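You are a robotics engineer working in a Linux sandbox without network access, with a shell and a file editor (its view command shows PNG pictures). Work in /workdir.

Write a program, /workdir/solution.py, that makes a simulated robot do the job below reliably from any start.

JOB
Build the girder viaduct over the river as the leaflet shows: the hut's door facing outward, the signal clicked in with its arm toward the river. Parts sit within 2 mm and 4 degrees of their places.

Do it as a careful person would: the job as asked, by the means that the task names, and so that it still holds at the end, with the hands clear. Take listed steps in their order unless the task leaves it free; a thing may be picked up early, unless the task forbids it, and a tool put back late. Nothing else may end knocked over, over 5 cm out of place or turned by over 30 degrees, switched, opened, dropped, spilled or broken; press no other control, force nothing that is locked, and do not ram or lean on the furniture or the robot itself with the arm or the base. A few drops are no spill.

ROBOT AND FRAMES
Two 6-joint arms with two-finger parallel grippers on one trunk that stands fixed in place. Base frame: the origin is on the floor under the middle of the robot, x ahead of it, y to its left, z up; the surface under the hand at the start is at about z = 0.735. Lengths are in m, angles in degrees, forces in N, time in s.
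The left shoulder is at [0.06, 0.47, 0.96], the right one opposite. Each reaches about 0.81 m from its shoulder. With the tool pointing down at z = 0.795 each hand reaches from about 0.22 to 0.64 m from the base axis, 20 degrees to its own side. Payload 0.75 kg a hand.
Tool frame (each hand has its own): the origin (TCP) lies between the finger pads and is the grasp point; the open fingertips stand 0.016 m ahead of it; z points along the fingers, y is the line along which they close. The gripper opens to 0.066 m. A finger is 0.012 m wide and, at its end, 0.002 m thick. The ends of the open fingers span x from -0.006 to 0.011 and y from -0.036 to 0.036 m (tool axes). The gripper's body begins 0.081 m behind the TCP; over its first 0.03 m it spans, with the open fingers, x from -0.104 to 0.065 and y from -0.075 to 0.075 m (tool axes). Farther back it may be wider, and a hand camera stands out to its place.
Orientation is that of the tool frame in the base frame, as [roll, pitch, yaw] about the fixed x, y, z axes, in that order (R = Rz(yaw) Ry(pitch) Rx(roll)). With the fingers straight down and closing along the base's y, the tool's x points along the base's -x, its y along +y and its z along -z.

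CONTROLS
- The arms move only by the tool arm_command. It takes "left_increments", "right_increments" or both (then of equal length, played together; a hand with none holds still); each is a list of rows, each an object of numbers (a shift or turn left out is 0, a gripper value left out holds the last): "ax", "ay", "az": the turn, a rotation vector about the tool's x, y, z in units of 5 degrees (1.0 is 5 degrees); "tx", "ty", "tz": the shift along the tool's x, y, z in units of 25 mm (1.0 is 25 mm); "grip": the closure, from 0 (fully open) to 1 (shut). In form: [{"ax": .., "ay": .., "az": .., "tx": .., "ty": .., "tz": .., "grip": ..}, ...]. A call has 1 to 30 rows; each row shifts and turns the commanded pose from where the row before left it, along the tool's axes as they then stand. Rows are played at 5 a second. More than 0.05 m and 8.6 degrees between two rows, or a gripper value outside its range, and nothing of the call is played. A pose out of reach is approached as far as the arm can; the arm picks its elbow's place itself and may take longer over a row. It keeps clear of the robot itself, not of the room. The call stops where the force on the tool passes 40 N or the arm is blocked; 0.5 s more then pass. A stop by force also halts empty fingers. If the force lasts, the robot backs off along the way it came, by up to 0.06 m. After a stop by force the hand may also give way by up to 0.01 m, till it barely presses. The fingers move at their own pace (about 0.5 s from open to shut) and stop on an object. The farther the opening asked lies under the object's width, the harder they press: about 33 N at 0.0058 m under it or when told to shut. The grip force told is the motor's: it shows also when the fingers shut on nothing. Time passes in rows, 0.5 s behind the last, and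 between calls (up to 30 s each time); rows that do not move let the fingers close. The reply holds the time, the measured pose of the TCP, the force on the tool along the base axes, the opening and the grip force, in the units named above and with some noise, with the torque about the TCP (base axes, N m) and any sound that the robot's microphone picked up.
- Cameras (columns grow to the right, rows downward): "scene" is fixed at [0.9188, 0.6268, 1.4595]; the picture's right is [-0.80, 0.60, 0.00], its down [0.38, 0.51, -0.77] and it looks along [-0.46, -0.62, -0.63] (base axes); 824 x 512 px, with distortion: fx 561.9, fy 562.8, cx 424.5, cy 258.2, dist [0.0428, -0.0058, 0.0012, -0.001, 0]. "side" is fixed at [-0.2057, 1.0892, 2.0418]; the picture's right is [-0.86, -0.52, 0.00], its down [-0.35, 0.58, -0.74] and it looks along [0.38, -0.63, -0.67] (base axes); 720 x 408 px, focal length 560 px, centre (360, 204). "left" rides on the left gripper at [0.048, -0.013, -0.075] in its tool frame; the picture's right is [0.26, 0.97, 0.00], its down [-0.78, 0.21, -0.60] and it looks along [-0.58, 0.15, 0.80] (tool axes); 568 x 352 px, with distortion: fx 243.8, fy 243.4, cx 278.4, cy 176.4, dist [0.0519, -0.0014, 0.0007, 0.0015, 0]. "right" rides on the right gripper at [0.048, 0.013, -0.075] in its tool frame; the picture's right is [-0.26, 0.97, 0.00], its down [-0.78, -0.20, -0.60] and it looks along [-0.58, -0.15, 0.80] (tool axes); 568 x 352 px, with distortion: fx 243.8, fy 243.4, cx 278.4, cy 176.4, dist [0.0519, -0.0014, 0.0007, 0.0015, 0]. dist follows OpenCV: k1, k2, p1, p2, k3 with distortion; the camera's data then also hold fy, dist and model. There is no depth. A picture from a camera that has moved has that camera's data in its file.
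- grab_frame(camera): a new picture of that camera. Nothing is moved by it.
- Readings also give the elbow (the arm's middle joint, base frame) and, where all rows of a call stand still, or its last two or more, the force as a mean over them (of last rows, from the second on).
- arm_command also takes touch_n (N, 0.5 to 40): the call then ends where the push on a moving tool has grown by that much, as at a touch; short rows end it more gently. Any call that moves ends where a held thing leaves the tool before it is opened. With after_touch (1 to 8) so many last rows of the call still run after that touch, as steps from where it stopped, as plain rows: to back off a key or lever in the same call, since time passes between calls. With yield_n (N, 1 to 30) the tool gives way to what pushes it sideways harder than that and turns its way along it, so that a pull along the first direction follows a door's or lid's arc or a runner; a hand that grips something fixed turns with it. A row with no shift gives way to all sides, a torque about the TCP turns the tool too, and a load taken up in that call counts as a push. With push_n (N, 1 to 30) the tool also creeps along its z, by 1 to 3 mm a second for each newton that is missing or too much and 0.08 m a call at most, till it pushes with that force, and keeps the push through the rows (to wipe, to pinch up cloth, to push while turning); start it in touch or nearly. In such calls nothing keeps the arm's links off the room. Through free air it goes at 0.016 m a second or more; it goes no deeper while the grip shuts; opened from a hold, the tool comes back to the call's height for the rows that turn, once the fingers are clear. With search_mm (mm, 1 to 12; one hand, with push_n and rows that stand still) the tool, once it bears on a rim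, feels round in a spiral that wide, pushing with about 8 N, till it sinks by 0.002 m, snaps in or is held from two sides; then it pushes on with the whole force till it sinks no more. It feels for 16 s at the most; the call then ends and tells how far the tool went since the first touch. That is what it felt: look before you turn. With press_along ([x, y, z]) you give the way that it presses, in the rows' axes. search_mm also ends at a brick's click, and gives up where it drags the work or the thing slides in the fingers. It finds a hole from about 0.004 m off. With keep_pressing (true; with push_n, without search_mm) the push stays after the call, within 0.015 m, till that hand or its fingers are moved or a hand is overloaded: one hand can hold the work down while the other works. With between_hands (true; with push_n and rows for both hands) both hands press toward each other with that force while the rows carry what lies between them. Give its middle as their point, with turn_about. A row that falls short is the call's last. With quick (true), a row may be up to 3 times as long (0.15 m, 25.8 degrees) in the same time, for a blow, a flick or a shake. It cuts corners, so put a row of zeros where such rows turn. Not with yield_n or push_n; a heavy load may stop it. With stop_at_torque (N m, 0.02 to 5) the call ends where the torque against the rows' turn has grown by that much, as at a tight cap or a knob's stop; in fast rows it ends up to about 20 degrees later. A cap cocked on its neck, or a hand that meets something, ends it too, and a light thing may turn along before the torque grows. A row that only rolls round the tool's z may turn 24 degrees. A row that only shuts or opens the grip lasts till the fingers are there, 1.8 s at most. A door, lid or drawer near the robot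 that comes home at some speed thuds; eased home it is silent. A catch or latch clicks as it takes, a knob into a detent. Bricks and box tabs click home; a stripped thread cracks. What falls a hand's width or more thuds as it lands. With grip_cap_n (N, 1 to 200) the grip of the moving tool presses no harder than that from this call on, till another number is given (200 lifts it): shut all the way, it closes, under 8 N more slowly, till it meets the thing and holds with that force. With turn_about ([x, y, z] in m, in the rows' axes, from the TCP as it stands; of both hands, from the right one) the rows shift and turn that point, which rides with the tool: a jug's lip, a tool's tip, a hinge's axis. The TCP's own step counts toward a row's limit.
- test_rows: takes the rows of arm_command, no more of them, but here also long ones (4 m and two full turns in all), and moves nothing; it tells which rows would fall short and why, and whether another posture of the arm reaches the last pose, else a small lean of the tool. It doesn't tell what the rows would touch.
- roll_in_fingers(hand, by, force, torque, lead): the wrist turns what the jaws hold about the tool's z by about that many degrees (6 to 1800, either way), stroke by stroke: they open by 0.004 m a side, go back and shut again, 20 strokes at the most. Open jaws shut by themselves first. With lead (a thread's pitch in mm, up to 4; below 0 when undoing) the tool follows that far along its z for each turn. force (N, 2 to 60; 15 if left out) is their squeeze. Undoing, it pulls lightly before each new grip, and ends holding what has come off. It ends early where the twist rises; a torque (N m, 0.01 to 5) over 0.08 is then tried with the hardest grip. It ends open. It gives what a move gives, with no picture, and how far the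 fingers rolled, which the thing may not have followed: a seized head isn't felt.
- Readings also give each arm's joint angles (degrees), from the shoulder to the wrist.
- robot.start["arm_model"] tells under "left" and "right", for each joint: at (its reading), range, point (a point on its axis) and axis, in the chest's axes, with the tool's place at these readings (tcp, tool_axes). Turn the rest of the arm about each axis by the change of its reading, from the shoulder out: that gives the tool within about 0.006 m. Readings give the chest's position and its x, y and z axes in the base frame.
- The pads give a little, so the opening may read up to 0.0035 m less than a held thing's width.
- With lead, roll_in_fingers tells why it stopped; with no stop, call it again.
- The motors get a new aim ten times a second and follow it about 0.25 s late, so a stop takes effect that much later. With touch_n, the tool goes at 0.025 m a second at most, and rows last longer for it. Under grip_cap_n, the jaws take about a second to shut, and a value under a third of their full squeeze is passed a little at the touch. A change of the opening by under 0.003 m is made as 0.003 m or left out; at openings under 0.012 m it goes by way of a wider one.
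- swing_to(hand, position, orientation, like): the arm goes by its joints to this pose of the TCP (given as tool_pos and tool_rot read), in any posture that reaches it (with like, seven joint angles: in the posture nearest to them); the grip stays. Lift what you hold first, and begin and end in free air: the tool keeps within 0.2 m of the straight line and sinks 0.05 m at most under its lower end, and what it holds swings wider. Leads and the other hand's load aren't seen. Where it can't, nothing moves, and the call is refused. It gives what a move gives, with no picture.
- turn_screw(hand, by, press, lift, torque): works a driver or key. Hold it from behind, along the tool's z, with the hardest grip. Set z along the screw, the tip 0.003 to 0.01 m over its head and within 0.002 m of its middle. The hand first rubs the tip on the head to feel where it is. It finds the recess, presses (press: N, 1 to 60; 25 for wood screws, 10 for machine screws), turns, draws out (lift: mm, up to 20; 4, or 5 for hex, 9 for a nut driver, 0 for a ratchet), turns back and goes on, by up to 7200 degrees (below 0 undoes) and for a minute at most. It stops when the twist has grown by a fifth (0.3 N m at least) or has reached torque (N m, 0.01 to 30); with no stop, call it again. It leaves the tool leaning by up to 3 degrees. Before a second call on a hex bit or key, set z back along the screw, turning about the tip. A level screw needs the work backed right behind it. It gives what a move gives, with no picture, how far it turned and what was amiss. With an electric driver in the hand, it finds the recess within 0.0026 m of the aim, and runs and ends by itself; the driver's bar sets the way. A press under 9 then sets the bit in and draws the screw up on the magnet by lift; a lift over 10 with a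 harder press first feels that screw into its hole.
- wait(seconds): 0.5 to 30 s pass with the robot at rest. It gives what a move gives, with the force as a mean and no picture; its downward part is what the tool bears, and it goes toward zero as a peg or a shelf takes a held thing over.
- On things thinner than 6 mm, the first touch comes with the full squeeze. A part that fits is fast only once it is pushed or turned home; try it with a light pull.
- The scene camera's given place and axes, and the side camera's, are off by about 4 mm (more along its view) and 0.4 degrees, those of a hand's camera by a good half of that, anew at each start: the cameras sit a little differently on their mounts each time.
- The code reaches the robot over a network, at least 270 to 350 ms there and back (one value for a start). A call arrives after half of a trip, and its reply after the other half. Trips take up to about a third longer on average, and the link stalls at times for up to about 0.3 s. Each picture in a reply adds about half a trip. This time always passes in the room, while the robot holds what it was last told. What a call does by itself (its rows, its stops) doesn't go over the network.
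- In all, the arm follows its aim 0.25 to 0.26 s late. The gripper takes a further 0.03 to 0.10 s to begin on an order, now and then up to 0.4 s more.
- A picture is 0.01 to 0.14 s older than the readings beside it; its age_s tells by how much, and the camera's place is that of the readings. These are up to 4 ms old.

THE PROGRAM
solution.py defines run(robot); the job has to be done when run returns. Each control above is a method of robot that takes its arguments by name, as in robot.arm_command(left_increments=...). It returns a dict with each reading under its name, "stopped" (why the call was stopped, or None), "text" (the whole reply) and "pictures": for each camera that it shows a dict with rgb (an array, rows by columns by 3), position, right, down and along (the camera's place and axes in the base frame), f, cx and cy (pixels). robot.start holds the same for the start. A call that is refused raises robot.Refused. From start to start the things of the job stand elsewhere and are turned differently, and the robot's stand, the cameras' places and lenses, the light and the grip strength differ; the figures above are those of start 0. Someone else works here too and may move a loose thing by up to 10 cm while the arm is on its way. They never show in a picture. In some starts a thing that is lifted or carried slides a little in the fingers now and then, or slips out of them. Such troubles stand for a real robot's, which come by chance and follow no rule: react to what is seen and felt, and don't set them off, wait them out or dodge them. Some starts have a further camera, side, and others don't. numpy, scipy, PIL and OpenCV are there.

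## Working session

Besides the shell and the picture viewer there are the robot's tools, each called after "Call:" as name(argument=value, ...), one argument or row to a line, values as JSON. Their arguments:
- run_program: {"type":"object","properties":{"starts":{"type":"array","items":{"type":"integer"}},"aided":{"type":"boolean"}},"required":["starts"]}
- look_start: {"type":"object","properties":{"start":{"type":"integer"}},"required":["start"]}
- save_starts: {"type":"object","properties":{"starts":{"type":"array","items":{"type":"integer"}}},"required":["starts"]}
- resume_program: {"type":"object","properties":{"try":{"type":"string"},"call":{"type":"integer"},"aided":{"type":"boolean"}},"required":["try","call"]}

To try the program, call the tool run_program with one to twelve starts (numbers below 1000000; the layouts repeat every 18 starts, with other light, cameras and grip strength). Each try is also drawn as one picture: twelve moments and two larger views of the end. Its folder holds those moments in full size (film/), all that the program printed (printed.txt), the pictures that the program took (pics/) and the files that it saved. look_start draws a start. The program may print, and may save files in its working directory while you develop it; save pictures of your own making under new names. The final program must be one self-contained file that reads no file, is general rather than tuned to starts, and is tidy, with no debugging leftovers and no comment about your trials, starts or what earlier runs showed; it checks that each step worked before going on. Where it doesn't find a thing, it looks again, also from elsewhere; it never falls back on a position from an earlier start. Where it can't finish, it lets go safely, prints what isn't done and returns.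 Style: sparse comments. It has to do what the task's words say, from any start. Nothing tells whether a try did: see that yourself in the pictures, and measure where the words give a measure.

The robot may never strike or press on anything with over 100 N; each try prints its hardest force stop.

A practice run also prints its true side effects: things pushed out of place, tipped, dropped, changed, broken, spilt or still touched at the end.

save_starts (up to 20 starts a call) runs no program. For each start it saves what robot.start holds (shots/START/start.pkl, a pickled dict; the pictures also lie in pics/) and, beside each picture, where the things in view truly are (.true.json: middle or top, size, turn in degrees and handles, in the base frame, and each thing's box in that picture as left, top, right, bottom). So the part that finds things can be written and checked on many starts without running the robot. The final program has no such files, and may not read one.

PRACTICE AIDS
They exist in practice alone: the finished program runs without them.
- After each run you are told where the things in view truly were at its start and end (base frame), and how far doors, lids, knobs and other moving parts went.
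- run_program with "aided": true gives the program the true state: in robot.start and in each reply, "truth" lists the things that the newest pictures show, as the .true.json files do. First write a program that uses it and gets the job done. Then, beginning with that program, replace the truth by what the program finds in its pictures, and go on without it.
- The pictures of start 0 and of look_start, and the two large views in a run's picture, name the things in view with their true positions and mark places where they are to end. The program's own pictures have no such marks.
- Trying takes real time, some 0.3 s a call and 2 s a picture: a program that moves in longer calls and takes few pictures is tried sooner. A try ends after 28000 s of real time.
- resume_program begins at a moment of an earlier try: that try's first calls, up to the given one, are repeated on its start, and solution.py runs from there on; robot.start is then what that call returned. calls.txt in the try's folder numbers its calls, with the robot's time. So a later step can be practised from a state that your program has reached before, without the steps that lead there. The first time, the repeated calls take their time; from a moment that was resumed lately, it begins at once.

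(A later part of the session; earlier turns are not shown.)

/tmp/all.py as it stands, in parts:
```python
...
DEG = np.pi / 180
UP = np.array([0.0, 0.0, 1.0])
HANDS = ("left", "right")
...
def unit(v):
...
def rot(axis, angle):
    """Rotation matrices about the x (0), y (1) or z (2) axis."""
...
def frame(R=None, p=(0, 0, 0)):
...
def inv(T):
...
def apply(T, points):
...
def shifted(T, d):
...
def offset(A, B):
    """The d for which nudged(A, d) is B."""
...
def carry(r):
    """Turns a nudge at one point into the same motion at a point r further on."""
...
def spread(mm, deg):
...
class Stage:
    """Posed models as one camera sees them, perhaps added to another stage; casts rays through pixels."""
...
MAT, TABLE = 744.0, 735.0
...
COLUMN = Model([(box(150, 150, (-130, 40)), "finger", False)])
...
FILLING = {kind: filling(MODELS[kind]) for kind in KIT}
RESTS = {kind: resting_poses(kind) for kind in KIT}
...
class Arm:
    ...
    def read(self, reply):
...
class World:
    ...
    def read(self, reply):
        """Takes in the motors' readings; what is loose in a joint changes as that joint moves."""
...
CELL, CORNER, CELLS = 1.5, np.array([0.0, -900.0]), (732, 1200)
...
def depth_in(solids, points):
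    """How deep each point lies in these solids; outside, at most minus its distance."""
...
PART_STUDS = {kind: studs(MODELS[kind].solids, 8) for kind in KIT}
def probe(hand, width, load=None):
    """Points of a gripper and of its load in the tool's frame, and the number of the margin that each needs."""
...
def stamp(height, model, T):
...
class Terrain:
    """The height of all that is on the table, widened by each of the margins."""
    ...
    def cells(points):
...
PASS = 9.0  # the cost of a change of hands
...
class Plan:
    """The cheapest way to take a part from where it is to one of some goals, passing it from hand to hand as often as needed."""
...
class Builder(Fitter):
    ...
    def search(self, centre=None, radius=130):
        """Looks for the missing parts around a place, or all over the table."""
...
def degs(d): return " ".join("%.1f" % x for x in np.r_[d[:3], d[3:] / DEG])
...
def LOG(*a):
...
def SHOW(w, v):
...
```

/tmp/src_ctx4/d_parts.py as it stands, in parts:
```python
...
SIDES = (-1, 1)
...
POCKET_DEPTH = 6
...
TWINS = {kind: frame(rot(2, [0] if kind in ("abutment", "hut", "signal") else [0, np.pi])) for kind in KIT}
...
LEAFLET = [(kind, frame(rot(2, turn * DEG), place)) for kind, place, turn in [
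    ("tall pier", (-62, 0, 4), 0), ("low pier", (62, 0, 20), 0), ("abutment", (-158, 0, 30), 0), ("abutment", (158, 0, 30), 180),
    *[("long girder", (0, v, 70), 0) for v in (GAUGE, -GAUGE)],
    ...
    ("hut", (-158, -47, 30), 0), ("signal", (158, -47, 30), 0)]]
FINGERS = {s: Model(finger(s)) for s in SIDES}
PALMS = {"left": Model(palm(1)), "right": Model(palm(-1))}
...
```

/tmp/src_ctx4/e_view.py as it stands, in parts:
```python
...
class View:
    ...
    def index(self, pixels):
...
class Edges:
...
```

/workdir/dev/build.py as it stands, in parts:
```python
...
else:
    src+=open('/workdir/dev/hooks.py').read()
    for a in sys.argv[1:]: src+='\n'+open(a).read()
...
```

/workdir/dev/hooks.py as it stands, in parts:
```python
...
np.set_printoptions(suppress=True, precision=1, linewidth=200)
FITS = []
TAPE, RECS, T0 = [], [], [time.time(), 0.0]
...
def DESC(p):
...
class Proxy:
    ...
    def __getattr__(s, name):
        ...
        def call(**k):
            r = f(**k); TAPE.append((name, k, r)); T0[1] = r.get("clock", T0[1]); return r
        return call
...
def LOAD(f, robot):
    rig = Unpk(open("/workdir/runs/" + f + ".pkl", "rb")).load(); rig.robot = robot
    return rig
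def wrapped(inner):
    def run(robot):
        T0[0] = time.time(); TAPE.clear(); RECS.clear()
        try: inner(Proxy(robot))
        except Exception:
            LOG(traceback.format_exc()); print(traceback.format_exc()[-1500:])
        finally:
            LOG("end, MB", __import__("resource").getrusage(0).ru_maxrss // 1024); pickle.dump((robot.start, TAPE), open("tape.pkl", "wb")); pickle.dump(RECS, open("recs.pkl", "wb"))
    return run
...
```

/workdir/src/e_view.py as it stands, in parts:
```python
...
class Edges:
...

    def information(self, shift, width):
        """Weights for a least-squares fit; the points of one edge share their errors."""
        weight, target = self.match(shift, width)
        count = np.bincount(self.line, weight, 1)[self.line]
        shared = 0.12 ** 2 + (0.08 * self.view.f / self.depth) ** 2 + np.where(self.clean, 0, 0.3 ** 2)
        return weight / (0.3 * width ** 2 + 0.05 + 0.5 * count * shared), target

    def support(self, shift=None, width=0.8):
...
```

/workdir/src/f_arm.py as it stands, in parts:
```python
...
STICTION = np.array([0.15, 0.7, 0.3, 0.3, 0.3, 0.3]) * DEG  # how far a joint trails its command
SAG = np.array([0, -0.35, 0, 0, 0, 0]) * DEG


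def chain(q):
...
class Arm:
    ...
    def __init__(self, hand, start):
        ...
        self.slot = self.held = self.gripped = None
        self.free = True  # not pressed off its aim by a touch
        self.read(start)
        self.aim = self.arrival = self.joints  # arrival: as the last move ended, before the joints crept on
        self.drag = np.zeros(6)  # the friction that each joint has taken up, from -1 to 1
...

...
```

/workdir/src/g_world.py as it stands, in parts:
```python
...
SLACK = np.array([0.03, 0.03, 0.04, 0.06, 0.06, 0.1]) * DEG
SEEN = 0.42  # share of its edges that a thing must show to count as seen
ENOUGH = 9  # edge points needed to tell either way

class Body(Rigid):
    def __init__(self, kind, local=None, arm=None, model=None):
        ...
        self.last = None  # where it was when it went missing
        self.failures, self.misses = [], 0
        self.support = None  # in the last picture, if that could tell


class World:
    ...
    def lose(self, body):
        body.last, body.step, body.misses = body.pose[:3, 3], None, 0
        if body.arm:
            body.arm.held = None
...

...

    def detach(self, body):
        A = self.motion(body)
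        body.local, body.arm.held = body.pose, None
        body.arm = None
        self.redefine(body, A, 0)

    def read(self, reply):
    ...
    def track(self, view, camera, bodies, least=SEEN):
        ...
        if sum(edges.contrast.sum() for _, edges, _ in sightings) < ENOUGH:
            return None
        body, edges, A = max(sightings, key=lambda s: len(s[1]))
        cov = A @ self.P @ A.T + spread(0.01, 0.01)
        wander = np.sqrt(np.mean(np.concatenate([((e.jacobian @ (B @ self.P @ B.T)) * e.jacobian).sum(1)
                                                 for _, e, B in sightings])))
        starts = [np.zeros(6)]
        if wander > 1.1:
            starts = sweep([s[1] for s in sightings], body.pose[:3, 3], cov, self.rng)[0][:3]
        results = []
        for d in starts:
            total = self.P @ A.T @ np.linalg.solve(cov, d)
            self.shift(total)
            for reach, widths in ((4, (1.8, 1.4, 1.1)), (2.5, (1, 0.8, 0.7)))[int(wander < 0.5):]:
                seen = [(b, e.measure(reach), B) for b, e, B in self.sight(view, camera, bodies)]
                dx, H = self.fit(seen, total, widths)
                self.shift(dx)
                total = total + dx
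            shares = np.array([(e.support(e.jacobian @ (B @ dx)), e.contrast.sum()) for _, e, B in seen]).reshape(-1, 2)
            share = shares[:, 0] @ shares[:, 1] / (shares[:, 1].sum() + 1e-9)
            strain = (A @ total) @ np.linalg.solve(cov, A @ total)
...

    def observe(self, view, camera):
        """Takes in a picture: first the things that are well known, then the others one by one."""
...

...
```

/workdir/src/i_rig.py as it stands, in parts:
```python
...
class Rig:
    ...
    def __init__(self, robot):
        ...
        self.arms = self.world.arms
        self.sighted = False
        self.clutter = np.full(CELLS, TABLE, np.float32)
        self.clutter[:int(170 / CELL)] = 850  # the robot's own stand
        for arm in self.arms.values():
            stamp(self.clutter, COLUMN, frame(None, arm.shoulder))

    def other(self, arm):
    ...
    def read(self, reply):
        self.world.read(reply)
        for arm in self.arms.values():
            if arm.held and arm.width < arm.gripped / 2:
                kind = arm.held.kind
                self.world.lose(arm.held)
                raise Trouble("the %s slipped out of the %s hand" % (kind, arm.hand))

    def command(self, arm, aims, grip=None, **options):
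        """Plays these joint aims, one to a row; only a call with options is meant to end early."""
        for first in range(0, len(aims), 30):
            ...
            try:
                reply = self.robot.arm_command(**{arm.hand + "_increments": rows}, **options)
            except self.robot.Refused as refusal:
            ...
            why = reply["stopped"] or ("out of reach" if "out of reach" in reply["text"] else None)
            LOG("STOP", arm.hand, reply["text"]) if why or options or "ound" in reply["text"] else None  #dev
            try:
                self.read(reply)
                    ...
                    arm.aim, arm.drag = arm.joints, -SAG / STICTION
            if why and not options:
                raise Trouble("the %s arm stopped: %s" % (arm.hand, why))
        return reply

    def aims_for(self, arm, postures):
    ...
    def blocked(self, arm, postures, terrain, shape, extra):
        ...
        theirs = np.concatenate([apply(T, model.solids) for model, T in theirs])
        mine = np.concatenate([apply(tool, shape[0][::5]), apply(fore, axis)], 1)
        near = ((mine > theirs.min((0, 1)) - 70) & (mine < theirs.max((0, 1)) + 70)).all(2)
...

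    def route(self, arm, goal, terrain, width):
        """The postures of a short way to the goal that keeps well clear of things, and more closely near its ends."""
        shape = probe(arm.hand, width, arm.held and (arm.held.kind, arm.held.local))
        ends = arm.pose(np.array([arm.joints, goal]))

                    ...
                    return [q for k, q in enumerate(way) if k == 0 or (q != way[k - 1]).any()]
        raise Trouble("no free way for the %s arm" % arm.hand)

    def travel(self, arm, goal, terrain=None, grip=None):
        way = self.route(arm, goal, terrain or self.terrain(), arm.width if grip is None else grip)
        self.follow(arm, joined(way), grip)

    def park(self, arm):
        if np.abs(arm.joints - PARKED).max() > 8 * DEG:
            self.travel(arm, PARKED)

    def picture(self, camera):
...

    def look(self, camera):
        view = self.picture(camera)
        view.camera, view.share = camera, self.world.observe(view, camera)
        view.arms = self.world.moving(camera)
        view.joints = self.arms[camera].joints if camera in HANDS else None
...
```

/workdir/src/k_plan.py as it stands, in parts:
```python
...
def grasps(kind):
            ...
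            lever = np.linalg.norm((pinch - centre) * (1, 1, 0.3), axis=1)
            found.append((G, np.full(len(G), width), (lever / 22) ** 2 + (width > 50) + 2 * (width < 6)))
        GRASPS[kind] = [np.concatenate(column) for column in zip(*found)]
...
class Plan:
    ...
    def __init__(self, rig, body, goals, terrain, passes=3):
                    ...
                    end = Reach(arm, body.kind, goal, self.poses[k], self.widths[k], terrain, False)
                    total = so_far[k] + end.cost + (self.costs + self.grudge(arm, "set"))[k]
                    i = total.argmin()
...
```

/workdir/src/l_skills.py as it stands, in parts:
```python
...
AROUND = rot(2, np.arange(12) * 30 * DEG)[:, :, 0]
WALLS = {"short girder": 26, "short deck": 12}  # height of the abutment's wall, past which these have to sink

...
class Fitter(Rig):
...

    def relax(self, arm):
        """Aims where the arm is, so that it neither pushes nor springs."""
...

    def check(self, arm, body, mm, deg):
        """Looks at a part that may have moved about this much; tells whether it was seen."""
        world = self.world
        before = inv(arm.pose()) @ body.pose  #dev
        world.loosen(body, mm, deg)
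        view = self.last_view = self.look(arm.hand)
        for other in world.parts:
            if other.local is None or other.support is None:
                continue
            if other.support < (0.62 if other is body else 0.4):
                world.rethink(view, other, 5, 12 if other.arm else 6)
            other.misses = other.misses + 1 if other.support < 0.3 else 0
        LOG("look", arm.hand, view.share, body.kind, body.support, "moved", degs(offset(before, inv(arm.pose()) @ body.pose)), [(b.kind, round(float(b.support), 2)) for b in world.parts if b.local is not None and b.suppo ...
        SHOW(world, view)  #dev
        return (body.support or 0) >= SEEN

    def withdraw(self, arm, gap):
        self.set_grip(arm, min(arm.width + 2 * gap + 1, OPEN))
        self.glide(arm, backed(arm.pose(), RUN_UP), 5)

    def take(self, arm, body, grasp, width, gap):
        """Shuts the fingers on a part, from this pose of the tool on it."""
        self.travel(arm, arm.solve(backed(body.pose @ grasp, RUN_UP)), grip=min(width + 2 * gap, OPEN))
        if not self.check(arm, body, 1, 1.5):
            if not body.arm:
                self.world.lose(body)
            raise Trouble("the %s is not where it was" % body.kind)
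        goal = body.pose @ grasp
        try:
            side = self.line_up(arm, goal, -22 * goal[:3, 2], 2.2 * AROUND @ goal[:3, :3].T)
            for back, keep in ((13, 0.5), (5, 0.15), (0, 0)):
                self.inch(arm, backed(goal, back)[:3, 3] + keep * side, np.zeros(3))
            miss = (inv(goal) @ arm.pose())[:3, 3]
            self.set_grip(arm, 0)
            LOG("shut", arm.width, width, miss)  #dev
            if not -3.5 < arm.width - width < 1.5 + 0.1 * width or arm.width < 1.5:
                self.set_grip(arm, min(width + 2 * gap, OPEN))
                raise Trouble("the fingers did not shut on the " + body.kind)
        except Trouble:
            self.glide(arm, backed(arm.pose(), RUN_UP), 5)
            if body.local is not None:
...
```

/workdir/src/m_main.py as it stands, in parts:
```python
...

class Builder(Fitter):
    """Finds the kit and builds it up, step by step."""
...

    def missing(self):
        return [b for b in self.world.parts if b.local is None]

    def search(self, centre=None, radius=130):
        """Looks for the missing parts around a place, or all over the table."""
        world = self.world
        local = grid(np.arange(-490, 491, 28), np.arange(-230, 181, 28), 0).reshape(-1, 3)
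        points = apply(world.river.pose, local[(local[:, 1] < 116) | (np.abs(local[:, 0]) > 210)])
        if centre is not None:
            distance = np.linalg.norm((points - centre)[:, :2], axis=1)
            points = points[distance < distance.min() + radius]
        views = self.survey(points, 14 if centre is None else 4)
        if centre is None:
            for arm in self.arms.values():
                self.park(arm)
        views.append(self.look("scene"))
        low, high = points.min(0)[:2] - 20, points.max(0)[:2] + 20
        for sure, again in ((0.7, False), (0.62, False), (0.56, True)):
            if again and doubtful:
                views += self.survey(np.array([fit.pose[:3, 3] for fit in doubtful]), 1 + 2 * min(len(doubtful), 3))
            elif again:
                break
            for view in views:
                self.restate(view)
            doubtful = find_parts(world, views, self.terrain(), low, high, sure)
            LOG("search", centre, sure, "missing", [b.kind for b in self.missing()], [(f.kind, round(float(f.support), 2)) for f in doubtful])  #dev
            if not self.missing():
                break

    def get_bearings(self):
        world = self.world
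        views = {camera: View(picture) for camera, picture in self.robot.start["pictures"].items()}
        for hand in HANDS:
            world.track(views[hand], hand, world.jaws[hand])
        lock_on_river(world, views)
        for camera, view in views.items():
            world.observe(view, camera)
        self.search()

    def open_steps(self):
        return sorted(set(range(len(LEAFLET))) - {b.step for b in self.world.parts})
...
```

```bash
cd /workdir; python - <<'E'
import re,pickle,numpy as np
np.set_printoptions(precision=2,suppress=True)
R=[]
for r in ("019_start8","019_start3","019_start4"):
    st,T=pickle.load(open(f"runs/{r}/tape.pkl","rb")); L=open(f"runs/{r}/log.txt").read().split("\n"); kind=None; top=None
    for i,l in enumerate(L):
        m=re.search(r"PLAN (\d+)",l)
        if m: kind=int(m[1])
        p=l.split()
        if len(p)==10 and p[3]=='2.5' and L[i-1].split()[3]=='8.5' and kind<14:
            n=int(p[0]); k=T[n-1][1]; h='left' if 'left_increments' in k else 'right'
            pos=np.array(T[n-1][2][h+'_tool_pos'][:2])*1000-(60,470 if h=='left' else -470); d=np.linalg.norm(pos); e=pos/d; B=np.array([e,[-e[1],e[0]]])
            a=np.array(L[i-1].split()[4:7],float); b=np.array(p[4:7],float)
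            R.append(np.r_[kind,d,B@a[:2],a[2],B@b[:2],b[2]])
R=np.array(R); ok=R[:,7]<4.6
for name,s in (("pocket",np.isin(R[:,0],(0,1,2,3,13))),("girder",(R[:,0]>3)&(R[:,0]<10)),("deck",(R[:,0]>9)&(R[:,0]<13))):
    for t,m in (("in ",s&ok),("out",s&~ok)): print(name,t,m.sum(),"at8.5",R[m,2:5].mean(0),R[m,2:5].std(0),"after",R[m,5:].mean(0),R[m,5:].std(0))
E
python dev/pecks.py 019_start8 305 379 2>/dev/null | head -5; awk '$1>=318 && $1<=378' runs/019_start8/log.txt | grep -E "  2.5 |proud|  -1 " | cut -c1-70
```

```text
pocket in  14 at8.5 [-0.47  0.01  8.74] [0.71 0.41 0.91] after [0.07 0.13 3.  ] [0.51 0.72 0.82]
pocket out 40 at8.5 [ 0.06 -0.12  8.88] [0.57 0.48 1.15] after [1.06 0.26 6.18] [0.85 0.71 1.44]
girder in  25 at8.5 [-0.62  0.07  8.25] [3.86 0.48 1.66] after [-0.59  0.14  2.97] [3.58 0.68 0.99]
girder out 19 at8.5 [ 0.64 -0.01  9.08] [1.16 0.46 1.31] after [2.03 0.22 6.59] [1.11 0.8  1.19]
deck in  2 at8.5 [-0.88  0.17  6.6 ] [0.38 0.16 0.4 ] after [-0.02 -0.11  3.6 ] [0.35 0.37 0.1 ]
deck out 1 at8.5 [ 1.2  -0.12  9.2 ] [0. 0. 0.] after [ 2.04 -0.43  6.5 ] [0. 0. 0.]
305  L0.78,0.7,-1.2,-0.5,0.2,-0.1,-0.2 misfit 0.0 0.1 0.7 -0.2 0.1 0.1
305  dumped s4
305  PLAN 4 long girder r w8 c[0, 0, 11] > lean 0 tilt 10 lee 16 gap 7 cost 0.0
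312  L0.74,0.2,-1.4,-0.5,0.5,0.4,0.2 shut 6.8 8 [ 0. 0.5 -0.2]
314  L0.74,0.1,-0.4,-1.0,1.1,-0.1,-0.3 PLAN 4 long girder r w7 c[1, 0, 11] > lean 0 tilt 10 lee 15 gap 7 cost 0.1
 321   665  717        2.5 -0.4 1.0 4.4 0.7 -0.3 -0.1
 322   666  719        -1 0.5 2.2 3.2 0.9 -0.7 -0.2
 323   666  721    proud 6.3 -0.3 1.8 3.7 2.4 -0.3 0.1
 330   679  734        2.5 0.1 0.7 6.4 0.5 -0.3 -0.4
 337   690  746        2.5 0.4 3.2 7.7 0.9 -0.8 -0.2
 343   699  756        2.5 0.4 2.3 8.0 0.8 -0.2 -0.4
 351   714  772        2.5 0.7 -0.1 5.0 0.6 -0.4 0.0
 367   744  800        2.5 0.7 1.5 4.9 -0.5 -0.4 -0.1
 373   754  810        2.5 -0.3 -1.0 3.2 0.4 -0.9 -0.0
 374   755  812        -1 0.7 0.5 3.2 0.6 -1.0 0.1
 375   755  814    proud 3.16 0.3 -0.9 2.3 0.7 -0.7 -0.2
```

```bash
cd /workdir; cp -r src /tmp/src_ctx4; python - <<'E'
import re
def sub(f,a,b,n=1):
    s=open(f).read(); assert s.count(a)>=1,(f,a); open(f,'w').write(s.replace(a,b) if n==0 else s.replace(a,b,n))
# ---- view
sub('src/e_view.py','''    def information(self, shift, width):
        """Weights for a least-squares fit; the points of one edge share their errors."""
        weight, target = self.match(shift, width)
        count = np.bincount(self.line, weight, 1)[self.line]
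        shared = 0.12 ** 2 + (0.08 * self.view.f / self.depth) ** 2 + np.where(self.clean, 0, 0.3 ** 2)
        return weight / (0.3 * width ** 2 + 0.05 + 0.5 * count * shared), target
''','''    def precision(self, weight, width):
        """Weights for a least-squares fit; the points of one edge share their errors."""
        count = np.bincount(self.line, weight, 1)[self.line]
        shared = 0.12 ** 2 + (0.08 * self.view.f / self.depth) ** 2 + np.where(self.clean, 0, 0.3 ** 2)
        return weight / (0.3 * width ** 2 + 0.05 + 0.5 * count * shared)

    def information(self, shift, width):
        weight, target = self.match(shift, width)
        return self.precision(weight, width), target
''')
# ---- arm
sub('src/f_arm.py','''SAG = np.array([0, -0.35, 0, 0, 0, 0]) * DEG
''','''SAG = np.array([0, -0.35, 0, 0, 0, 0]) * DEG
STIFFNESS = np.array([43, 265, 227, 10.4, 37, 10.4]) * 1000  # N mm to the radian
''')
sub('src/f_arm.py','''        self.free = True  # not pressed off its aim by a touch
''','''        self.free = True  # not pressed off its aim by a touch
        self.dip = 0  # how far it is about to go down, which the other arm has to allow for
''')
# ---- world
sub('src/g_world.py','''SEEN = 0.42  # share of its edges that a thing must show to count as seen
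''','''SEEN, SURE = 0.42, 0.55  # shares of its edges that a thing must show to be followed, and to be relied on
''')
sub('src/g_world.py','''    def detach(self, body):
        A = self.motion(body)
        body.local, body.arm.held = body.pose, None
        body.arm = None
        self.redefine(body, A, 0)
''','''    def jolt(self):
        """Allows for the board having been pushed a little, with all that is on it."""
        G = np.zeros((len(self.P), 6))
        for body in self.bodies():
            if not body.arm:
                G[body.slot] = carry(body.pose[:3, 3] - self.river.pose[:3, 3])
        self.P += G @ spread((1.5, 1.5, 0), (0, 0, 0.2)) @ G.T
''')
s=open('src/g_world.py').read()
i=s.index('    def observe(')
s=s[:i]+'''    def observe(self, view, camera, focus=None):
        """Takes in a picture: first the things that are well known, then the others one by one."""
        bodies = self.bodies()
        for b in bodies:
            b.support = None
            if b is not self.river:
                self.loosen(b, 0.02, 0.02)
        firm = [b for b in bodies if not b.arm and self.doubt(b) < 1]
        share = self.track(view, camera, firm)
        for b in bodies:
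            if b not in firm:
                self.track(view, camera, [b])
        for b in self.parts:
            if b.local is None or b.support is None or camera not in HANDS:
                continue
            if b.support < (0.62 if b is focus else 0.4):
                self.rethink(view, camera, b, b.local, 0.05 if b is focus else 0.15)
            if b is focus and b.arm:
                for turn in np.outer((15, 30, 45, 60, 80), SIDES).ravel():
                    if b.support < SURE:
                        R = rot(1, turn * DEG)
                        self.rethink(view, camera, b, frame(R, PINCH - R @ PINCH) @ b.local, 0.1)
            b.misses = b.misses + 1 if b.support < 0.33 else 0
        return share

    def rethink(self, view, camera, body, guess, gain):
        """Moves this body to a pose near the guess if that fits the picture better by this much; tells whether it did."""
        before = self.P.copy(), body.local, body.support
        least = max((body.support or 0) + gain, SURE)
        body.local = guess
        self.loosen(body, 5, 12 if body.arm else 6)
        if (self.track(view, camera, [body], least) or 0) >= least:
            LOG("   rethought", body.kind, before[2], body.support, degs(offset(before[1], body.local)))  #dev
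            return True
        self.P, body.local, body.support = before
        return False
'''
open('src/g_world.py','w').write(s)
# ---- rig
sub('src/i_rig.py','''        self.sighted = False
''','''        self.lenses = {hand: View(robot.start["pictures"][hand]) for hand in HANDS}
        self.spotter, self.snapped = None, False
        self.clock = 0
''')
sub('src/i_rig.py','''        self.world.read(reply)
        for arm''','''        self.world.read(reply)
        self.clock = reply.get("clock", self.clock)
        self.snapped |= any(word in str(reply.get("heard")) for word in ("snap", "click"))
        LOG("HEARD", reply["heard"]) if reply.get("heard") else None  #dev
        for arm''')
sub('src/i_rig.py','''    def command(self, arm, aims, grip=None, **options):
        """Plays these joint aims, one to a row; only a call with options is meant to end early."""''','''    def command(self, arm, aims, grip=None):
        """Plays these joint aims, one to a row."""''')
sub('src/i_rig.py','''rows}, **options)''','''rows})''')
sub('src/i_rig.py','''            LOG("STOP", arm.hand, reply["text"]) if why or options or "ound" in reply["text"] else None  #dev
''','''            LOG("STOP", arm.hand, why, reply["text"].split("\\n")[-1][:150]) if why else None  #dev
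''')
sub('src/i_rig.py','''            if why and not options:
                raise Trouble("the %s arm stopped: %s" % (arm.hand, why))
        return reply
''','''            if why:
                self.world.jolt()
                raise Trouble("the %s arm stopped: %s" % (arm.hand, why))
''')
sub('src/i_rig.py','''        mine = np''','''        theirs = np.r_[theirs, theirs - other.dip * UP] if other.dip else theirs
        mine = np''')
sub('src/i_rig.py','''    def route(self, arm, goal, terrain, width):
        """The postures of a short way to the goal that keeps well clear of things, and more closely near its ends."""
        shape = probe(arm.hand, width, arm.held and (arm.held.kind, arm.held.local))
''','''    def route(self, arm, goal, terrain, shape):
        """The postures of a short way to the goal that keeps well clear of things, and more closely near its ends."""
''')
sub('src/i_rig.py','''        raise Trouble("no free way for the %s arm" % arm.hand)

    def travel(self, arm, goal, terrain=None, grip=None):
        way = self.route(arm, goal, terrain or self.terrain(), arm.width if grip is None else grip)
        self.follow(arm, joined(way), grip)
''','''        return None

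    def back_off(self, arm, distance):
        T = arm.pose()
        way = distance * (UP if arm.held else unit(0.3 * UP - T[:3, 2]))
        postures = arm.solve(np.array([shifted(T, way * t) for t in eased(2 + int(distance / 5))]))
        self.follow(arm, np.clip(postures, np.minimum(LOWEST, arm.joints), np.maximum(HIGHEST, arm.joints)))

    def travel(self, arm, goal, terrain=None, grip=None):
        terrain = terrain or self.terrain()
        shape = probe(arm.hand, arm.width if grip is None else grip, arm.held and (arm.held.kind, arm.held.local))
        way = self.route(arm, goal, terrain, shape)
        if not way and self.blocked(arm, arm.joints[None], terrain, shape, 1)[0]:
            self.back_off(arm, 35)
            way = self.route(arm, goal, terrain, shape)
        if not way:
            raise Trouble("no free way for the %s arm" % arm.hand)
        self.follow(arm, joined(way), grip)
''')
sub('src/i_rig.py','''    def park(self, arm):
''','''    def park(self, arm):
        if arm is self.spotter:
            self.spotter = None
''')
sub('src/i_rig.py','''    def look(self, camera):
        view = self.picture(camera)
        view.camera, view.share = camera, self.world.observe(view, camera)
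''','''    def look(self, camera, focus=None):
        view = self.picture(camera)
        before = inv(focus.arm.pose() if focus.arm else self.world.river.pose) @ focus.pose if focus else None  #dev
        view.camera, view.share = camera, self.world.observe(view, camera, focus)
        LOG("look", camera, view.share, *((focus.kind, focus.support, "moved", degs(offset(before, inv(focus.arm.pose() if focus.arm else self.world.river.pose) @ focus.pose))) if focus else ()), [(b.kind, round(float(b.support), 2)) for b in self.world.parts if b.local is not None and b.support is not None and b.support < 0.42] or "")  #dev
        SHOW(self.world, view)  #dev
''')
s=open('src/i_rig.py').read()
s+='''
    def vantages(self, arm, body, terrain):
        """Postures for a look at this part, each with the doubt that would be left after it."""
        world, view = self.world, self.lenses[arm.hand]
        focus = apply(body.pose, body.model.middle[None] * (1, 1, 0.6))[0]
        postures = np.concatenate([self.viewpoints(arm, focus, distance, (20, 35, 55), terrain) for distance in (150, 210, 280)])
        A = world.relative(body, world.river)
        known = np.linalg.inv(4 * A @ world.P @ A.T + spread(0.1, 0.1))
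        scenery, options = world.still_life() + world.moving(arm.hand), []
        for q in postures[world.rng.permutation(len(postures))[:50]]:
            view.pose = arm.pose(q) @ arm.camera.local
            edges = Edges(Stage(view, scenery), body.model, body.pose)
            if edges.contrast.sum() > 2 * ENOUGH:
                J = edges.jacobian
                left = np.linalg.inv(known + J.T @ (J * edges.precision(0.7 * edges.contrast, 0.8)[:, None]))
                options.append((np.diag(left) @ (1, 1, 1, 900, 900, 900) * (1 + 0.05 * np.abs(q - arm.joints).sum()), arm, q))
        return options

    def go_and_see(self, arms, body):
        """Takes one of these hands to where it sees this part well; gives that arm, if any can."""
        terrain = self.terrain()
        options = [option for arm in arms for option in self.vantages(arm, body, terrain)]
        for _, arm, q in sorted(options, key=lambda option: option[0])[:4]:
            if self.route(arm, q, terrain, probe(arm.hand, arm.width)):
                self.travel(arm, q, terrain)
                return arm
        return None
'''
open('src/i_rig.py','w').write(s)
# ---- plan
sub('src/k_plan.py','''(self.costs + self.grudge(arm, "set"))[k]''','''(self.costs + 40 * (self.widths < 6) + self.grudge(arm, "set"))[k]''')
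sub('src/k_plan.py',''' + (width > 50) + 2 * (width < 6)))''',''' + (width > 50)))''')
# ---- parts
sub('src/d_parts.py','''FINGERS = {''','''BEARERS = {4: (0, 1), 5: (0, 1), 6: (0, 2), 7: (0, 2), 8: (1, 3), 9: (1, 3), 10: (4, 5), 11: (6, 7), 12: (8, 9)}  # by step
FINGERS = {''')
s=open('src/l_skills.py').read()
i=s.index('    def relax(')
s=s[:i]+'''    def check(self, arm, body, mm, deg):
        """Looks at a part that may have moved about this much, also from a spotting hand; tells whether it was seen well."""
        self.world.loosen(body, mm, deg)
        best = 0
        for hand in [arm.hand] + ([self.spotter.hand] if self.spotter else []):
            view = self.look(hand, body)
            if body.kind == "hut" and not body.arm and body.support:
                self.world.rethink(view, hand, body, body.local @ frame(rot(2, np.pi)), 0.03)
            best = max(best, body.support or 0)
        return best >= SURE

    def post(self, arm):
        """Has the other hand watch what this one holds."""
        if not self.spotter:
            self.spotter = self.go_and_see([self.other(arm)], arm.held)
        return self.spotter

    def watch(self, arm, mm, deg):
        """Makes sure how the held part lies in the fingers."""
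        body = arm.held
        if not (self.check(arm, body, mm, deg) or self.post(arm) and self.check(arm, body, 2, 5)):
            body.unwanted = True
            raise Trouble("it is not clear how the %s lies in the hand" % body.kind)

    def examine(self, body):
        """Looks at a part from close by; counts it as missing unless it shows well."""
        seen = 0
        for n in range(3):
            arm = self.go_and_see([arm for arm in self.arms.values() if not arm.held], body) if seen < 2 else None
            if arm:
                seen += self.check(arm, body, *((0.3, 0.5) if seen else (1.5, 2)))
        body.misses = 0
        if not seen:
            self.world.lose(body)

    def open(self, arm, gap):
        self.set_grip(arm, min(arm.width + 2 * gap + 1, OPEN))
        arm.free = False

    def withdraw(self, arm):
        self.glide(arm, backed(arm.pose(), RUN_UP), 5)

    def take(self, arm, body, grasp, width, gap):
        """Shuts the fingers on a part, from this pose of the tool on it."""
        planned = body.pose @ grasp
        self.travel(arm, arm.solve(backed(planned, RUN_UP)), grip=min(width + 2 * gap, OPEN))
        if not self.check(arm, body, 1, 1.5):
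            if not body.arm:
                self.world.lose(body)
            raise Trouble("the %s is not where it was" % body.kind)
        goal = body.pose @ grasp
        if np.linalg.norm(offset(planned, goal) * (1, 1, 1, 60, 60, 60)) > 14:
            raise Trouble("the %s has moved" % body.kind)
        try:
            side = self.line_up(arm, goal, -22 * goal[:3, 2], 2.2 * AROUND @ goal[:3, :3].T)
            for back, keep in ((13, 0.5), (5, 0.15), (0, 0)):
                self.inch(arm, backed(goal, back)[:3, 3] + keep * side, np.zeros(3))
            miss = (inv(goal) @ arm.pose())[:3, 3]  #dev
            self.set_grip(arm, 0)
            LOG("shut", arm.width, width, miss)  #dev
            if not -3.5 < arm.width - width < 1.5 + 0.1 * width or arm.width < 1.5:
                self.set_grip(arm, min(width + 2 * gap, OPEN))
                raise Trouble("the fingers did not shut on the " + body.kind)
        except Trouble:
            self.withdraw(arm)
            if body.local is not None:
                self.world.loosen(body, 3, 5)
            raise

    def pick(self, plan):
        (arm, k, _), body = plan.legs[0], plan.body
        grasp = inv(body.pose) @ plan.picks[arm].tools[k]
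        self.park(self.other(arm))
        body.failures.append((arm, "take", plan.poses[k]))
        self.take(arm, body, grasp, plan.widths[k], plan.picks[arm].gaps[k])
        body.failures.pop()
        self.world.attach(body, arm, plan.poses[k])
        self.glide(arm, shifted(arm.pose(), 28 * UP), 5)
        self.watch(arm, 0.5, 2)

    def hand_over(self, plan):
        (taker, k, air), body = plan.legs[1], plan.body
        giver = body.arm
        self.park(taker)
        body.failures.append((taker, "pass", plan.poses[k]))
        self.travel(giver, giver.solve(air @ inv(body.local)))
        self.check(giver, body, 1, 3)
        self.take(taker, body, plan.poses[k], plan.widths[k], GAPS[0])
        body.failures.pop()
        self.world.attach(body, taker, plan.poses[k])
        self.open(giver, GAPS[0])
        self.withdraw(giver)
        self.park(giver)
        self.watch(taker, 0.5, 2)

    def bearers(self, step):
        return [b for b in self.world.parts if b.step in BEARERS.get(step, ())]

    def fault(self, body, step):
        return misfit(step, inv(self.world.river.pose) @ body.pose)[0]

    def bedding(self, step):
        """How far the parts on which this one will rest stand off their own places."""
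        kind, place = LEAFLET[step]
        feet, shifts = apply(place, sole(kind)) - UP, [np.zeros(3)]
        for body in self.bearers(step):
            actual = inv(self.world.river.pose) @ body.pose
            fault, nominal = misfit(body.step, actual)
            if fault > 2 or body.misses > 2:
                raise Trouble("the %s under the %s has been disturbed" % (body.kind, kind))
            under = feet[depth_in(body.model.solids, apply(inv(nominal), feet)) > -2]
            shifts += 2 * [(apply(actual @ inv(nominal), under) - under).mean(0)]
        return np.mean(shifts, 0) * (1, 1, 0)

    def peck(self, arm, body, place, fresh):
        """Lowers the held part once onto its place, given in the river's frame; tells whether it has gone in."""
        river, feet = self.world.river, sole(body.kind)
        wall = WALLS.get(body.kind, POCKET_DEPTH)
        sides = 2.6 * AROUND if wall == POCKET_DEPTH else np.array([(-1.4 * np.sign(place[0, 3]), 5 * s, 0) for s in SIDES])
        inward = unit((arm.base.local[:3, 3] - body.pose[:3, 3]) * (1, 1, 0))

        def miss():
            return offset(river.pose @ place, body.pose)

        def lower(height, aside=0):
            target = (river.pose @ place)[:3, 3] + height * UP + SWERVE * inward + aside
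            self.inch(arm, target, body.local[:3, 3])
            LOG("      ", height, degs(miss()))  #dev

        for _ in range(3):
            goal = shifted(river.pose @ place, POCKET_DEPTH * UP) @ inv(body.local)
            if np.linalg.norm(offset(goal, arm.pose())[3:]) > 12 * DEG or leeway(arm.solve(goal)) < -DEG:
                raise Trouble("the %s has turned in the fingers" % body.kind)
            side = self.line_up(arm, goal, (wall + 7) * UP, sides @ river.pose[:3, :3].T)
            if not fresh:
                self.watch(arm, 0.5, 2.5)
                fresh = True
            LOG("   top", degs(miss()))  #dev
            ends = np.cross(miss()[3:], feet @ body.pose[:3, :3].T)
            if np.abs(ends[:, :2]).max() < 0.3 and np.abs(miss()[3:5]).max() < 0.9 * DEG:
                break
        for height in sorted({wall + 8.5, wall + 5.5, wall + 2.5, min(wall + 2.5, 20.5), 11.5, 8.5}, reverse=True):
            lower(height, side * ((height - 7) / (wall + 6)) ** 1.5)
            if wall - 6 < height < wall:
                self.watch(arm, 0.3, 2)
            if miss()[2] > height + 3 or np.abs(miss()[3:]).max() > 2 * DEG:
                arm.free = False
                return False
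        arm.free = False
        for height in (2.5, 1, 0):
            lower(height)
            if miss()[2] > 5:
                break
            self.watch(arm, 0.7, 2.5)
            proud = (apply(inv(river.pose) @ body.pose, feet) - apply(place, feet))[:, 2].max()
            LOG("   proud", proud, degs(miss()))  #dev
            if proud < (4.6 if body.kind == "signal" else 3.2):
                return body.kind != "signal" or self.click(arm)
            if proud > 5:
                break
        return False

    def click(self, arm):
        """Presses straight down, harder and harder, until the click is heard."""
        rest = arm.joints
        lean = arm.jacobian()[2] / -STIFFNESS
        for force in range(8, 35, 4):
            if not self.snapped:
                self.command(arm, np.linspace(arm.aim, rest + force * lean, 4)[1:])
                LOG("   press", force, (arm.joints - rest) / DEG, force * lean / DEG, degs(offset(arm.pose(rest), arm.pose())), arm.force)  #dev
                if np.linalg.norm((arm.pose() - arm.pose(rest))[:2, 3]) > 5:
                    break
        self.command(arm, np.linspace(arm.aim, rest, 5)[1:])
        self.world.jolt()
        return self.snapped

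    def seat(self, plan, step):
        world, body, arm = self.world, plan.body, plan.body.arm
        place = inv(world.river.pose) @ plan.end
        wall = WALLS.get(body.kind, POCKET_DEPTH)
        body.failures.append((arm, "set", inv(body.local)))
        self.park(self.other(arm))
        self.travel(arm, arm.solve(shifted(plan.end, (wall + 20) * UP) @ inv(body.local)))
        arm.dip, self.snapped = 25, False
        try:
            self.watch(arm, 1, 3)
            for n in range(PECKS):
                if n == 3:
                    self.glide(arm, shifted(arm.pose(), (wall + 13) * UP), 5)
                    arm.dip = wall + 20
                    self.post(arm)
                for bearer in self.bearers(step):
                    world.loosen(bearer, 0.1, 0.15)
                vary = 0.25 * np.sqrt(max(n - 4, 0)) * rot(2, 2.4 * n)[:, 0]
                if self.peck(arm, body, shifted(place, self.bedding(step) + vary), n == 0):
                    break
            else:
                raise Trouble("the %s does not go in" % body.kind)
        except Trouble:
            self.back_off(arm, wall + 20)
            raise
        finally:
            arm.dip = 0
        LOG("IN", body.kind, "after", n + 1)  #dev
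        body.failures.pop()
        self.let_go(arm, plan.gap, world.river.pose @ misfit(step, inv(world.river.pose) @ body.pose)[1])
        if body.local is not None and self.fault(body, step) > 0.7:
            self.examine(body)
        if body.local is None or self.fault(body, step) > 1:
            raise Trouble("the %s does not sit right" % body.kind)
        LOG("   misfit", degs(offset(misfit(step, inv(world.river.pose) @ body.pose)[1], inv(world.river.pose) @ body.pose)))  #dev
        body.step = step

    def lay_down(self, plan):
        body, arm = plan.body, plan.body.arm
        self.park(self.other(arm))
        self.travel(arm, arm.solve(shifted(plan.end, 25 * UP) @ inv(body.local)))
        spare = 1.5 if self.check(arm, body, 1, 3) else 6
        self.glide(arm, shifted(plan.end, 10 * UP) @ inv(body.local), 4)
        self.inch(arm, plan.end[:3, 3] + spare * UP, body.local[:3, 3])
        self.let_go(arm, plan.gap, plan.goal)

    def let_go(self, arm, gap, rest):
        """Leaves the held part, which should come to rest in this pose, and looks whether it has."""
        body, arm.held = arm.held, None
        body.unwanted = False
        self.world.put(body, rest, spread(0.3, 0.5), self.world.river)
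        self.open(arm, gap)
        self.park(self.other(arm))
        self.withdraw(arm)
        if not self.check(arm, body, 1, 1.5):
            self.examine(body)


def misfit(step, pose):
    """How far a pose in the river's frame is off this step's place, 1 being as much as is safe, and the nearest right pose."""
    kind, place = LEAFLET[step]
    places = place @ TWINS[kind]
    errors = [max(np.linalg.norm(d[:3]) / 1.8, np.linalg.norm(d[3:]) / (3.5 * DEG)) for d in (offset(T, pose) for T in places)]
    return min(errors), places[np.argmin(errors)]
'''
s=s.replace('''WALLS = {''','''PECKS = 22
SWERVE = 0.55  # the hand swings outward by this much over the last millimetres down
WALLS = {''')
open('src/l_skills.py','w').write(s)
sub('src/g_world.py','''        self.failures, self.misses = [], 0
''','''        self.unwanted = False  # to be laid aside
        self.failures, self.misses = [], 0
''')
sub('src/g_world.py','''        body.last, body.step, body.misses = body.pose[:3, 3], None, 0
''','''        body.last, body.step, body.misses, body.unwanted = body.pose[:3, 3], None, 0, False
''')
E
grep -n "def attach" -A14 src/g_world.py | head -3
```

```text
126:    def attach(self, body, arm, grasp):
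127-        """Notes that the fingers have centred and squared this part."""
128-        local = inv(arm.pose()) @ body.pose
```

```bash
cd /workdir; python - <<'E'
s=open('src/m_main.py').read()
i=s.index('    def missing(')
s=s[:i]+'''    def missing(self):
        return [b for b in self.world.parts if b.local is None]

    def loose(self):
        return [b for b in self.world.parts if b.local is not None and b.step is None]

    def held(self):
        return next((b for b in self.world.parts if b.arm), None)

    def open_steps(self):
        return sorted(set(range(len(LEAFLET))) - {b.step for b in self.world.parts})

    def search(self, centre=None, radius=130):
        """Looks for the missing parts around a place, or all over the table."""
        world = self.world
        local = grid(np.arange(-490, 491, 28), np.arange(-230, 181, 28), 0).reshape(-1, 3)
        points = apply(world.river.pose, local[(local[:, 1] < 116) | (np.abs(local[:, 0]) > 210)])
        if centre is not None:
            distance = np.linalg.norm((points - centre)[:, :2], axis=1)
            points = points[distance < distance.min() + radius]
        views = self.survey(points, 14 if centre is None else 4)
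        if centre is None:
            for arm in self.arms.values():
                self.park(arm)
        views.append(self.look("scene"))
        low, high = points.min(0)[:2] - 20, points.max(0)[:2] + 20
        for sure, again in ((0.7, False), (0.62, False), (0.56, True)):
            if again and doubtful:
                views += self.survey(np.array([fit.pose[:3, 3] for fit in doubtful]), 1 + 2 * min(len(doubtful), 3))
            elif again:
                break
            for view in views:
                self.restate(view)
            doubtful = find_parts(world, views, self.terrain(), low, high, sure)
            LOG("search", centre, sure, "missing", [b.kind for b in self.missing()], [(f.kind, round(float(f.support), 2)) for f in doubtful])  #dev
            if not self.missing():
                break
        if centre is None:
            self.clutter = np.maximum(self.fixtures, strange_things(world, views))
            cv2.imwrite("clutter.png", np.uint8(np.clip((self.terrain().bare - 725) * 2.5, 0, 255))[::-1, ::-1])  #dev

    def get_bearings(self):
        world = self.world
        views = {camera: View(picture) for camera, picture in self.robot.start["pictures"].items()}
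        for hand in HANDS:
            world.track(views[hand], hand, world.jaws[hand])
        for turn in (0, 30, 55, None):
            if lock_on_river(world, views):
                break
            if turn is None:
                raise Trouble("the river scene is nowhere to be seen")
            for side, arm in zip(SIDES, self.arms.values()):
                self.rise(arm, self.overhead())
                self.travel(arm, PARKED + np.array([side * turn, 0, -20, 0, 15, 0]) * DEG, self.overhead())
            views = {camera: self.picture(camera) for camera in views}
        for camera, view in views.items():
            world.observe(view, camera)
        self.search()

    def take_stock(self):
        """Follows up on parts that seem to have moved, and brings the list of what is built up to date."""
        world = self.world
        for body in world.parts:
            if body.local is not None and (body.misses > 1 or body.step is not None and self.fault(body, body.step) > 1.1):
                LOG("suspect", body.kind, body.step, body.misses)  #dev
                self.examine(body)
                if body.step is not None and self.fault(body, body.step) > 1.1:
                    body.step = None
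        for body in self.missing():
            if body.local is None and body.last is not None:
                centre, body.last = body.last, None
                self.search(centre)
        for step, (kind, _) in enumerate(LEAFLET):
            borne = len(self.bearers(step)) == len(BEARERS.get(step, ()))
            for body in world.parts:
                if body.step == step and not borne:
                    body.step = None
            for body in self.loose():
                fast = kind != "signal" or self.snapped
                if body.kind == kind and borne and fast and step in self.open_steps() and self.fault(body, step) < 1:
                    body.step = step

    def covering(self, kind, pose, margin, others):
        """The highest of these parts that stands on or over a part in this pose, or within the margin of it."""
        points = apply(pose, PART_STUDS[kind])
        for other in sorted(others, key=lambda b: -b.pose[2, 3]):
            d = apply(other.pose, PART_STUDS[other.kind])[:, None] - points
            if ((np.linalg.norm(d[..., :2], axis=2) < margin) & (d[..., 2] > 0)).any():
                return other
        return None

    def clearings(self, body):
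        """Some poses in which this part could be left on the mat, away from the others."""
        world, terrain = self.world, self.terrain([body])
        spots = apply(world.river.pose, grid(np.arange(-340, 341, 20), np.arange(-180, 81, 20), 0).reshape(-1, 3))
        rests = [rest for rest, tipping in RESTS[body.kind] if tipping > 12 * DEG]
        poses = frame(rot(2, world.rng.uniform(0, 2 * np.pi, 2000)), spots[world.rng.integers(len(spots), size=2000)])
        poses = poses @ np.array(rests)[world.rng.integers(len(rests), size=2000) * (world.rng.random(2000) < 0.5)]
        points = apply(poses, PART_STUDS[body.kind])
        margin = (terrain.layers[(slice(None), *terrain.cells(points))].max(2) < MAT + 2).sum(0)
        margin[np.abs(terrain.bare[terrain.cells(points)] - MAT).max(1) > 2] = 0
        order = np.argsort(np.linalg.norm(poses[:, :3, 3] - body.pose[:3, 3], axis=1) - 200 * np.minimum(margin, 5))
        return poses[order[margin[order] > 2][:150:5]]

    def carry_on(self, plan, finish):
        """Does the next leg of a plan."""
        LOG("PLAN", self.open_steps()[:1], plan.body.kind, "aside" * plan.body.unwanted, DESC(plan))  #dev
        if not plan.legs:
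            raise Trouble("there is no way to move the " + plan.body.kind)
        if not plan.body.arm:
            self.pick(plan)
        elif len(plan.legs) > 1:
            self.hand_over(plan)
        else:
            finish(plan)

    def clear_away(self, body):
        body.unwanted = True
        self.carry_on(Plan(self, body, self.clearings(body), self.terrain([body]), 1), self.lay_down)

    def advance(self, step):
        """Does the next thing that this step of the leaflet needs."""
        kind, place = LEAFLET[step]
        goals, held = self.world.river.pose @ place @ TWINS[kind], self.held()
        if held and (held.unwanted or held.kind != kind or len(held.failures) > 2 + held.excused):
            held.excused = len(held.failures)
            return self.clear_away(held)
        bodies = [held] if held else [b for b in self.loose() if b.kind == kind]
        if not bodies:
            self.search()
            raise Trouble("no %s was in sight" % kind)
        squatter = self.covering(kind, goals[0], 11, [b for b in self.loose() if not b.arm])
        if squatter and (held or squatter.kind != kind):
            return self.clear_away(held or self.uppermost(squatter))
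        bodies.sort(key=lambda b: -(inv(self.world.river.pose) @ b.pose)[0, 3] * np.sign(place[0, 3]))
        plans = []
        for body in [squatter] if squatter else bodies:
            if all(plan.cost > PASS for plan in plans):
                plans.append(Plan(self, body, goals, self.terrain([body])))
        plan = min(plans, key=lambda p: p.cost)
        if not held and self.uppermost(plan.body) is not plan.body:
            return self.clear_away(self.uppermost(plan.body))
        if not plan.legs:
            return self.clear_away(held or self.hindrance(plan.body, goals))
        plan.body.unwanted = False
        self.carry_on(plan, lambda last: self.seat(last, step))
        DUMP("s%d" % (step + 1), self) if plan.body.step == step else None  #dev

    def uppermost(self, body):
        """This part, or the topmost of the loose ones that lie on it."""
        higher = [b for b in self.loose() if apply(b.pose, FILLING[b.kind])[:, 2].mean() > apply(body.pose, FILLING[body.kind])[:, 2].mean() + 2]
        top = self.covering(body.kind, body.pose, 3, higher)
        return self.uppermost(top) if top else body

    def hindrance(self, body, goals):
        """A neighbour without which this part could be brought to its goal, else the part itself."""
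        others = [b for b in self.loose() if b is not body]
        others.sort(key=lambda b: min(np.linalg.norm((b.pose - T)[:2, 3]) for T in (body.pose, goals[0])))
        return next((b for b in others[:3] if Plan(self, body, goals, self.terrain([body, b]), 2).legs), body)

    def inspect(self):
        """Looks the finished work over."""
        world = self.world
        for body in world.parts:
            world.loosen(body, 0.6, 0.8)
        self.survey(np.array([body.pose[:3, 3] for body in world.parts]), 4)
        LOG("INSPECT", [round(float(self.fault(b, b.step)), 1) for b in world.parts])  #dev
        self.take_stock()

    def build(self):
        setbacks = np.zeros(len(LEAFLET) + 1)
        while setbacks.max() < 12 and self.clock < PATIENCE:
            try:
                if not self.held():
                    self.take_stock()
                if not self.open_steps():
                    self.inspect()
                if not self.open_steps():
                    return
                setbacks[self.open_steps()[0]] += 0.2
                self.advance(self.open_steps()[0])
            except Trouble as trouble:
                print("Trying again:", trouble)
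                LOG("TROUBLE", trouble)  #dev
                setbacks[(self.open_steps() + [-1])[0]] += 1

    def knock_off(self):
        """Puts down what is still held and takes the hands away."""
        for _ in range(6):
            try:
                while self.held():
                    self.clear_away(self.held())
                for arm in self.arms.values():
                    self.park(arm)
                return
            except Trouble as trouble:
                print("While clearing up:", trouble)


def run(robot):
    builder = Builder(robot)
    try:
        builder.get_bearings()
        DUMP("s0", builder)  #dev
        builder.build()
    except Trouble as trouble:
        print("Stopped:", trouble)
    builder.knock_off()
    left = [LEAFLET[step][0] for step in builder.open_steps()]
    print("Not built in: " + ", ".join(left) if left else "The viaduct is built.")
'''
s=s.replace('''class Builder''','''PATIENCE = 7000  # seconds


class Builder''')
open('src/m_main.py','w').write(s)
def sub(f,a,b,n=1):
    s=open(f).read(); assert s.count(a)>=1,(f,a); open(f,'w').write(s.replace(a,b,n))
sub('src/g_world.py','''self.failures, self.misses = [], 0''','''self.failures, self.excused, self.misses = [], 0, 0''')
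sub('src/i_rig.py','''        self.clutter = np.full(CELLS, TABLE, np.float32)
        self.clutter[:int(170 / CELL)] = 850  # the robot's own stand
        for arm in self.arms.values():
            stamp(self.clutter, COLUMN, frame(None, arm.shoulder))
''','''        self.clutter = self.fixtures = np.full(CELLS, TABLE, np.float32)
        self.fixtures[:int(170 / CELL)] = 850  # the robot's own stand
        for arm in self.arms.values():
            stamp(self.fixtures, COLUMN, frame(None, arm.shoulder))
''')
s=open('src/j_find.py').read()
s+='''

def strange_things(world, views):
    """A height map that takes any wide patch of the table which was not seen bare to be taken up by something."""
    points = grid(*(CORNER[k] + 4 * CELL * (np.arange(CELLS[k] // 4) + 0.5) for k in (0, 1)), TABLE + 1)
    bare, seen = np.zeros((2,) + points.shape[:2])
    for clue in (Clues(world, view) for view in views):
        if clue.usable:
            at, weight = clue.locate(points)
            bare += weight * clue.known.take(at)
            seen += weight
    local = apply(inv(world.board.pose), points)
    beside = (np.abs(local[..., 0]) > 385) & (local[..., 1] > -232)
    odd = np.uint8(beside & (bare < 0.3 * seen + 0.01))
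    for body in world.parts:
        if body.local is not None:
            odd[tuple(cell // 4 for cell in Terrain.cells(apply(body.pose, FILLING[body.kind])))] = 0
    odd = cv2.morphologyEx(odd, cv2.MORPH_OPEN, cv2.getStructuringElement(cv2.MORPH_ELLIPSE, (7, 7)))
    odd = cv2.morphologyEx(odd, cv2.MORPH_CLOSE, cv2.getStructuringElement(cv2.MORPH_ELLIPSE, (7, 7)))
    return np.kron(odd, np.ones((4, 4), np.float32)) * (TABLE + 75)
'''
open('src/j_find.py','w').write(s)
# hooks: timing, tape on disk
sub('dev/hooks.py','''            r = f(**k); TAPE.append((name, k, r)); T0[1] = r.get("clock", T0[1]); return r''','''            t = time.time(); r = f(**k); t = time.time() - t; T0[1] = r.get("clock", T0[1])
            with open("tape.bin", "ab") as o: pickle.dump((name, k, r, t), o)
            TAPE.append((name, k, {a: b for a, b in r.items() if a != "pictures"})); SPENT[name] = SPENT.get(name, 0) + t; return r''')
sub('dev/hooks.py','''FITS = []''','''FITS = []; SPENT = {}''')
sub('dev/hooks.py','''ru_maxrss // 1024);''','''ru_maxrss // 1024, "cpu", time.process_time(), {k: int(v) for k, v in SPENT.items()});''')
sub('dev/hooks.py','''    rig = Unpk(open("/workdir/runs/" + f + ".pkl", "rb")).load(); rig.robot = robot
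''','''    rig = Unpk(open("/workdir/runs/" + f + ".pkl", "rb")).load(); rig.robot = robot
    for v in getattr(rig, "lenses", {}).values(): v.rgb = v.rgb.astype(np.float32)
    if not hasattr(rig, "lenses"):
        st = pickle.load(open("/workdir/shots/%d/start.pkl" % (int(f.split("/")[0].split("start")[1]) % 18), "rb"))
        rig.lenses = {h: View(st["pictures"][h]) for h in HANDS}; rig.spotter, rig.snapped, rig.clock, rig.fixtures = None, False, 0, rig.clutter
        for a in rig.arms.values(): a.dip = 0
        for b in rig.world.parts: b.unwanted, b.excused = False, 0
''')
E
cat > exp/e10.py <<'E'
def run(robot):
    b = LOAD("019_start8/s14", robot)
    b.build(); b.knock_off()
E
python dev/build.py exp/e10.py; cat > /tmp/t1.py <<'E'
import sys; sys.path.insert(0,'/workdir/dev')
from lib import *
import time
for d in sorted(glob.glob('/workdir/runs/010_start*'))[:3]:
    w,V=survey_of(d); t=time.time(); 
    n=sum(b.local is not None for b in w.parts)
    H=strange_things(w,V); T=Terrain(np.maximum(H,TABLE),w.still_life()); print(d,n,time.time()-t)
    cv2.imwrite('/tmp/c%s.png'%d[-2:].strip('t'),np.uint8(np.clip((T.bare-725)*2.5,0,255))[::-1,::-1][150:600:2,::2])
im=np.vstack([cv2.imread(f) for f in sorted(glob.glob('/tmp/c[0-9]*.png'))]); cv2.imwrite('/tmp/v.png',im)
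E
python /tmp/t1.py; (top -b -d 20 -n 40 | grep -E "^%Cpu|python" > /tmp/top.txt &) 
```

```text
2456 lines
/workdir/runs/010_start0 0 1.442556381225586
/workdir/runs/010_start1 0 1.5499193668365479
/workdir/runs/010_start11 0 1.5042552947998047
```

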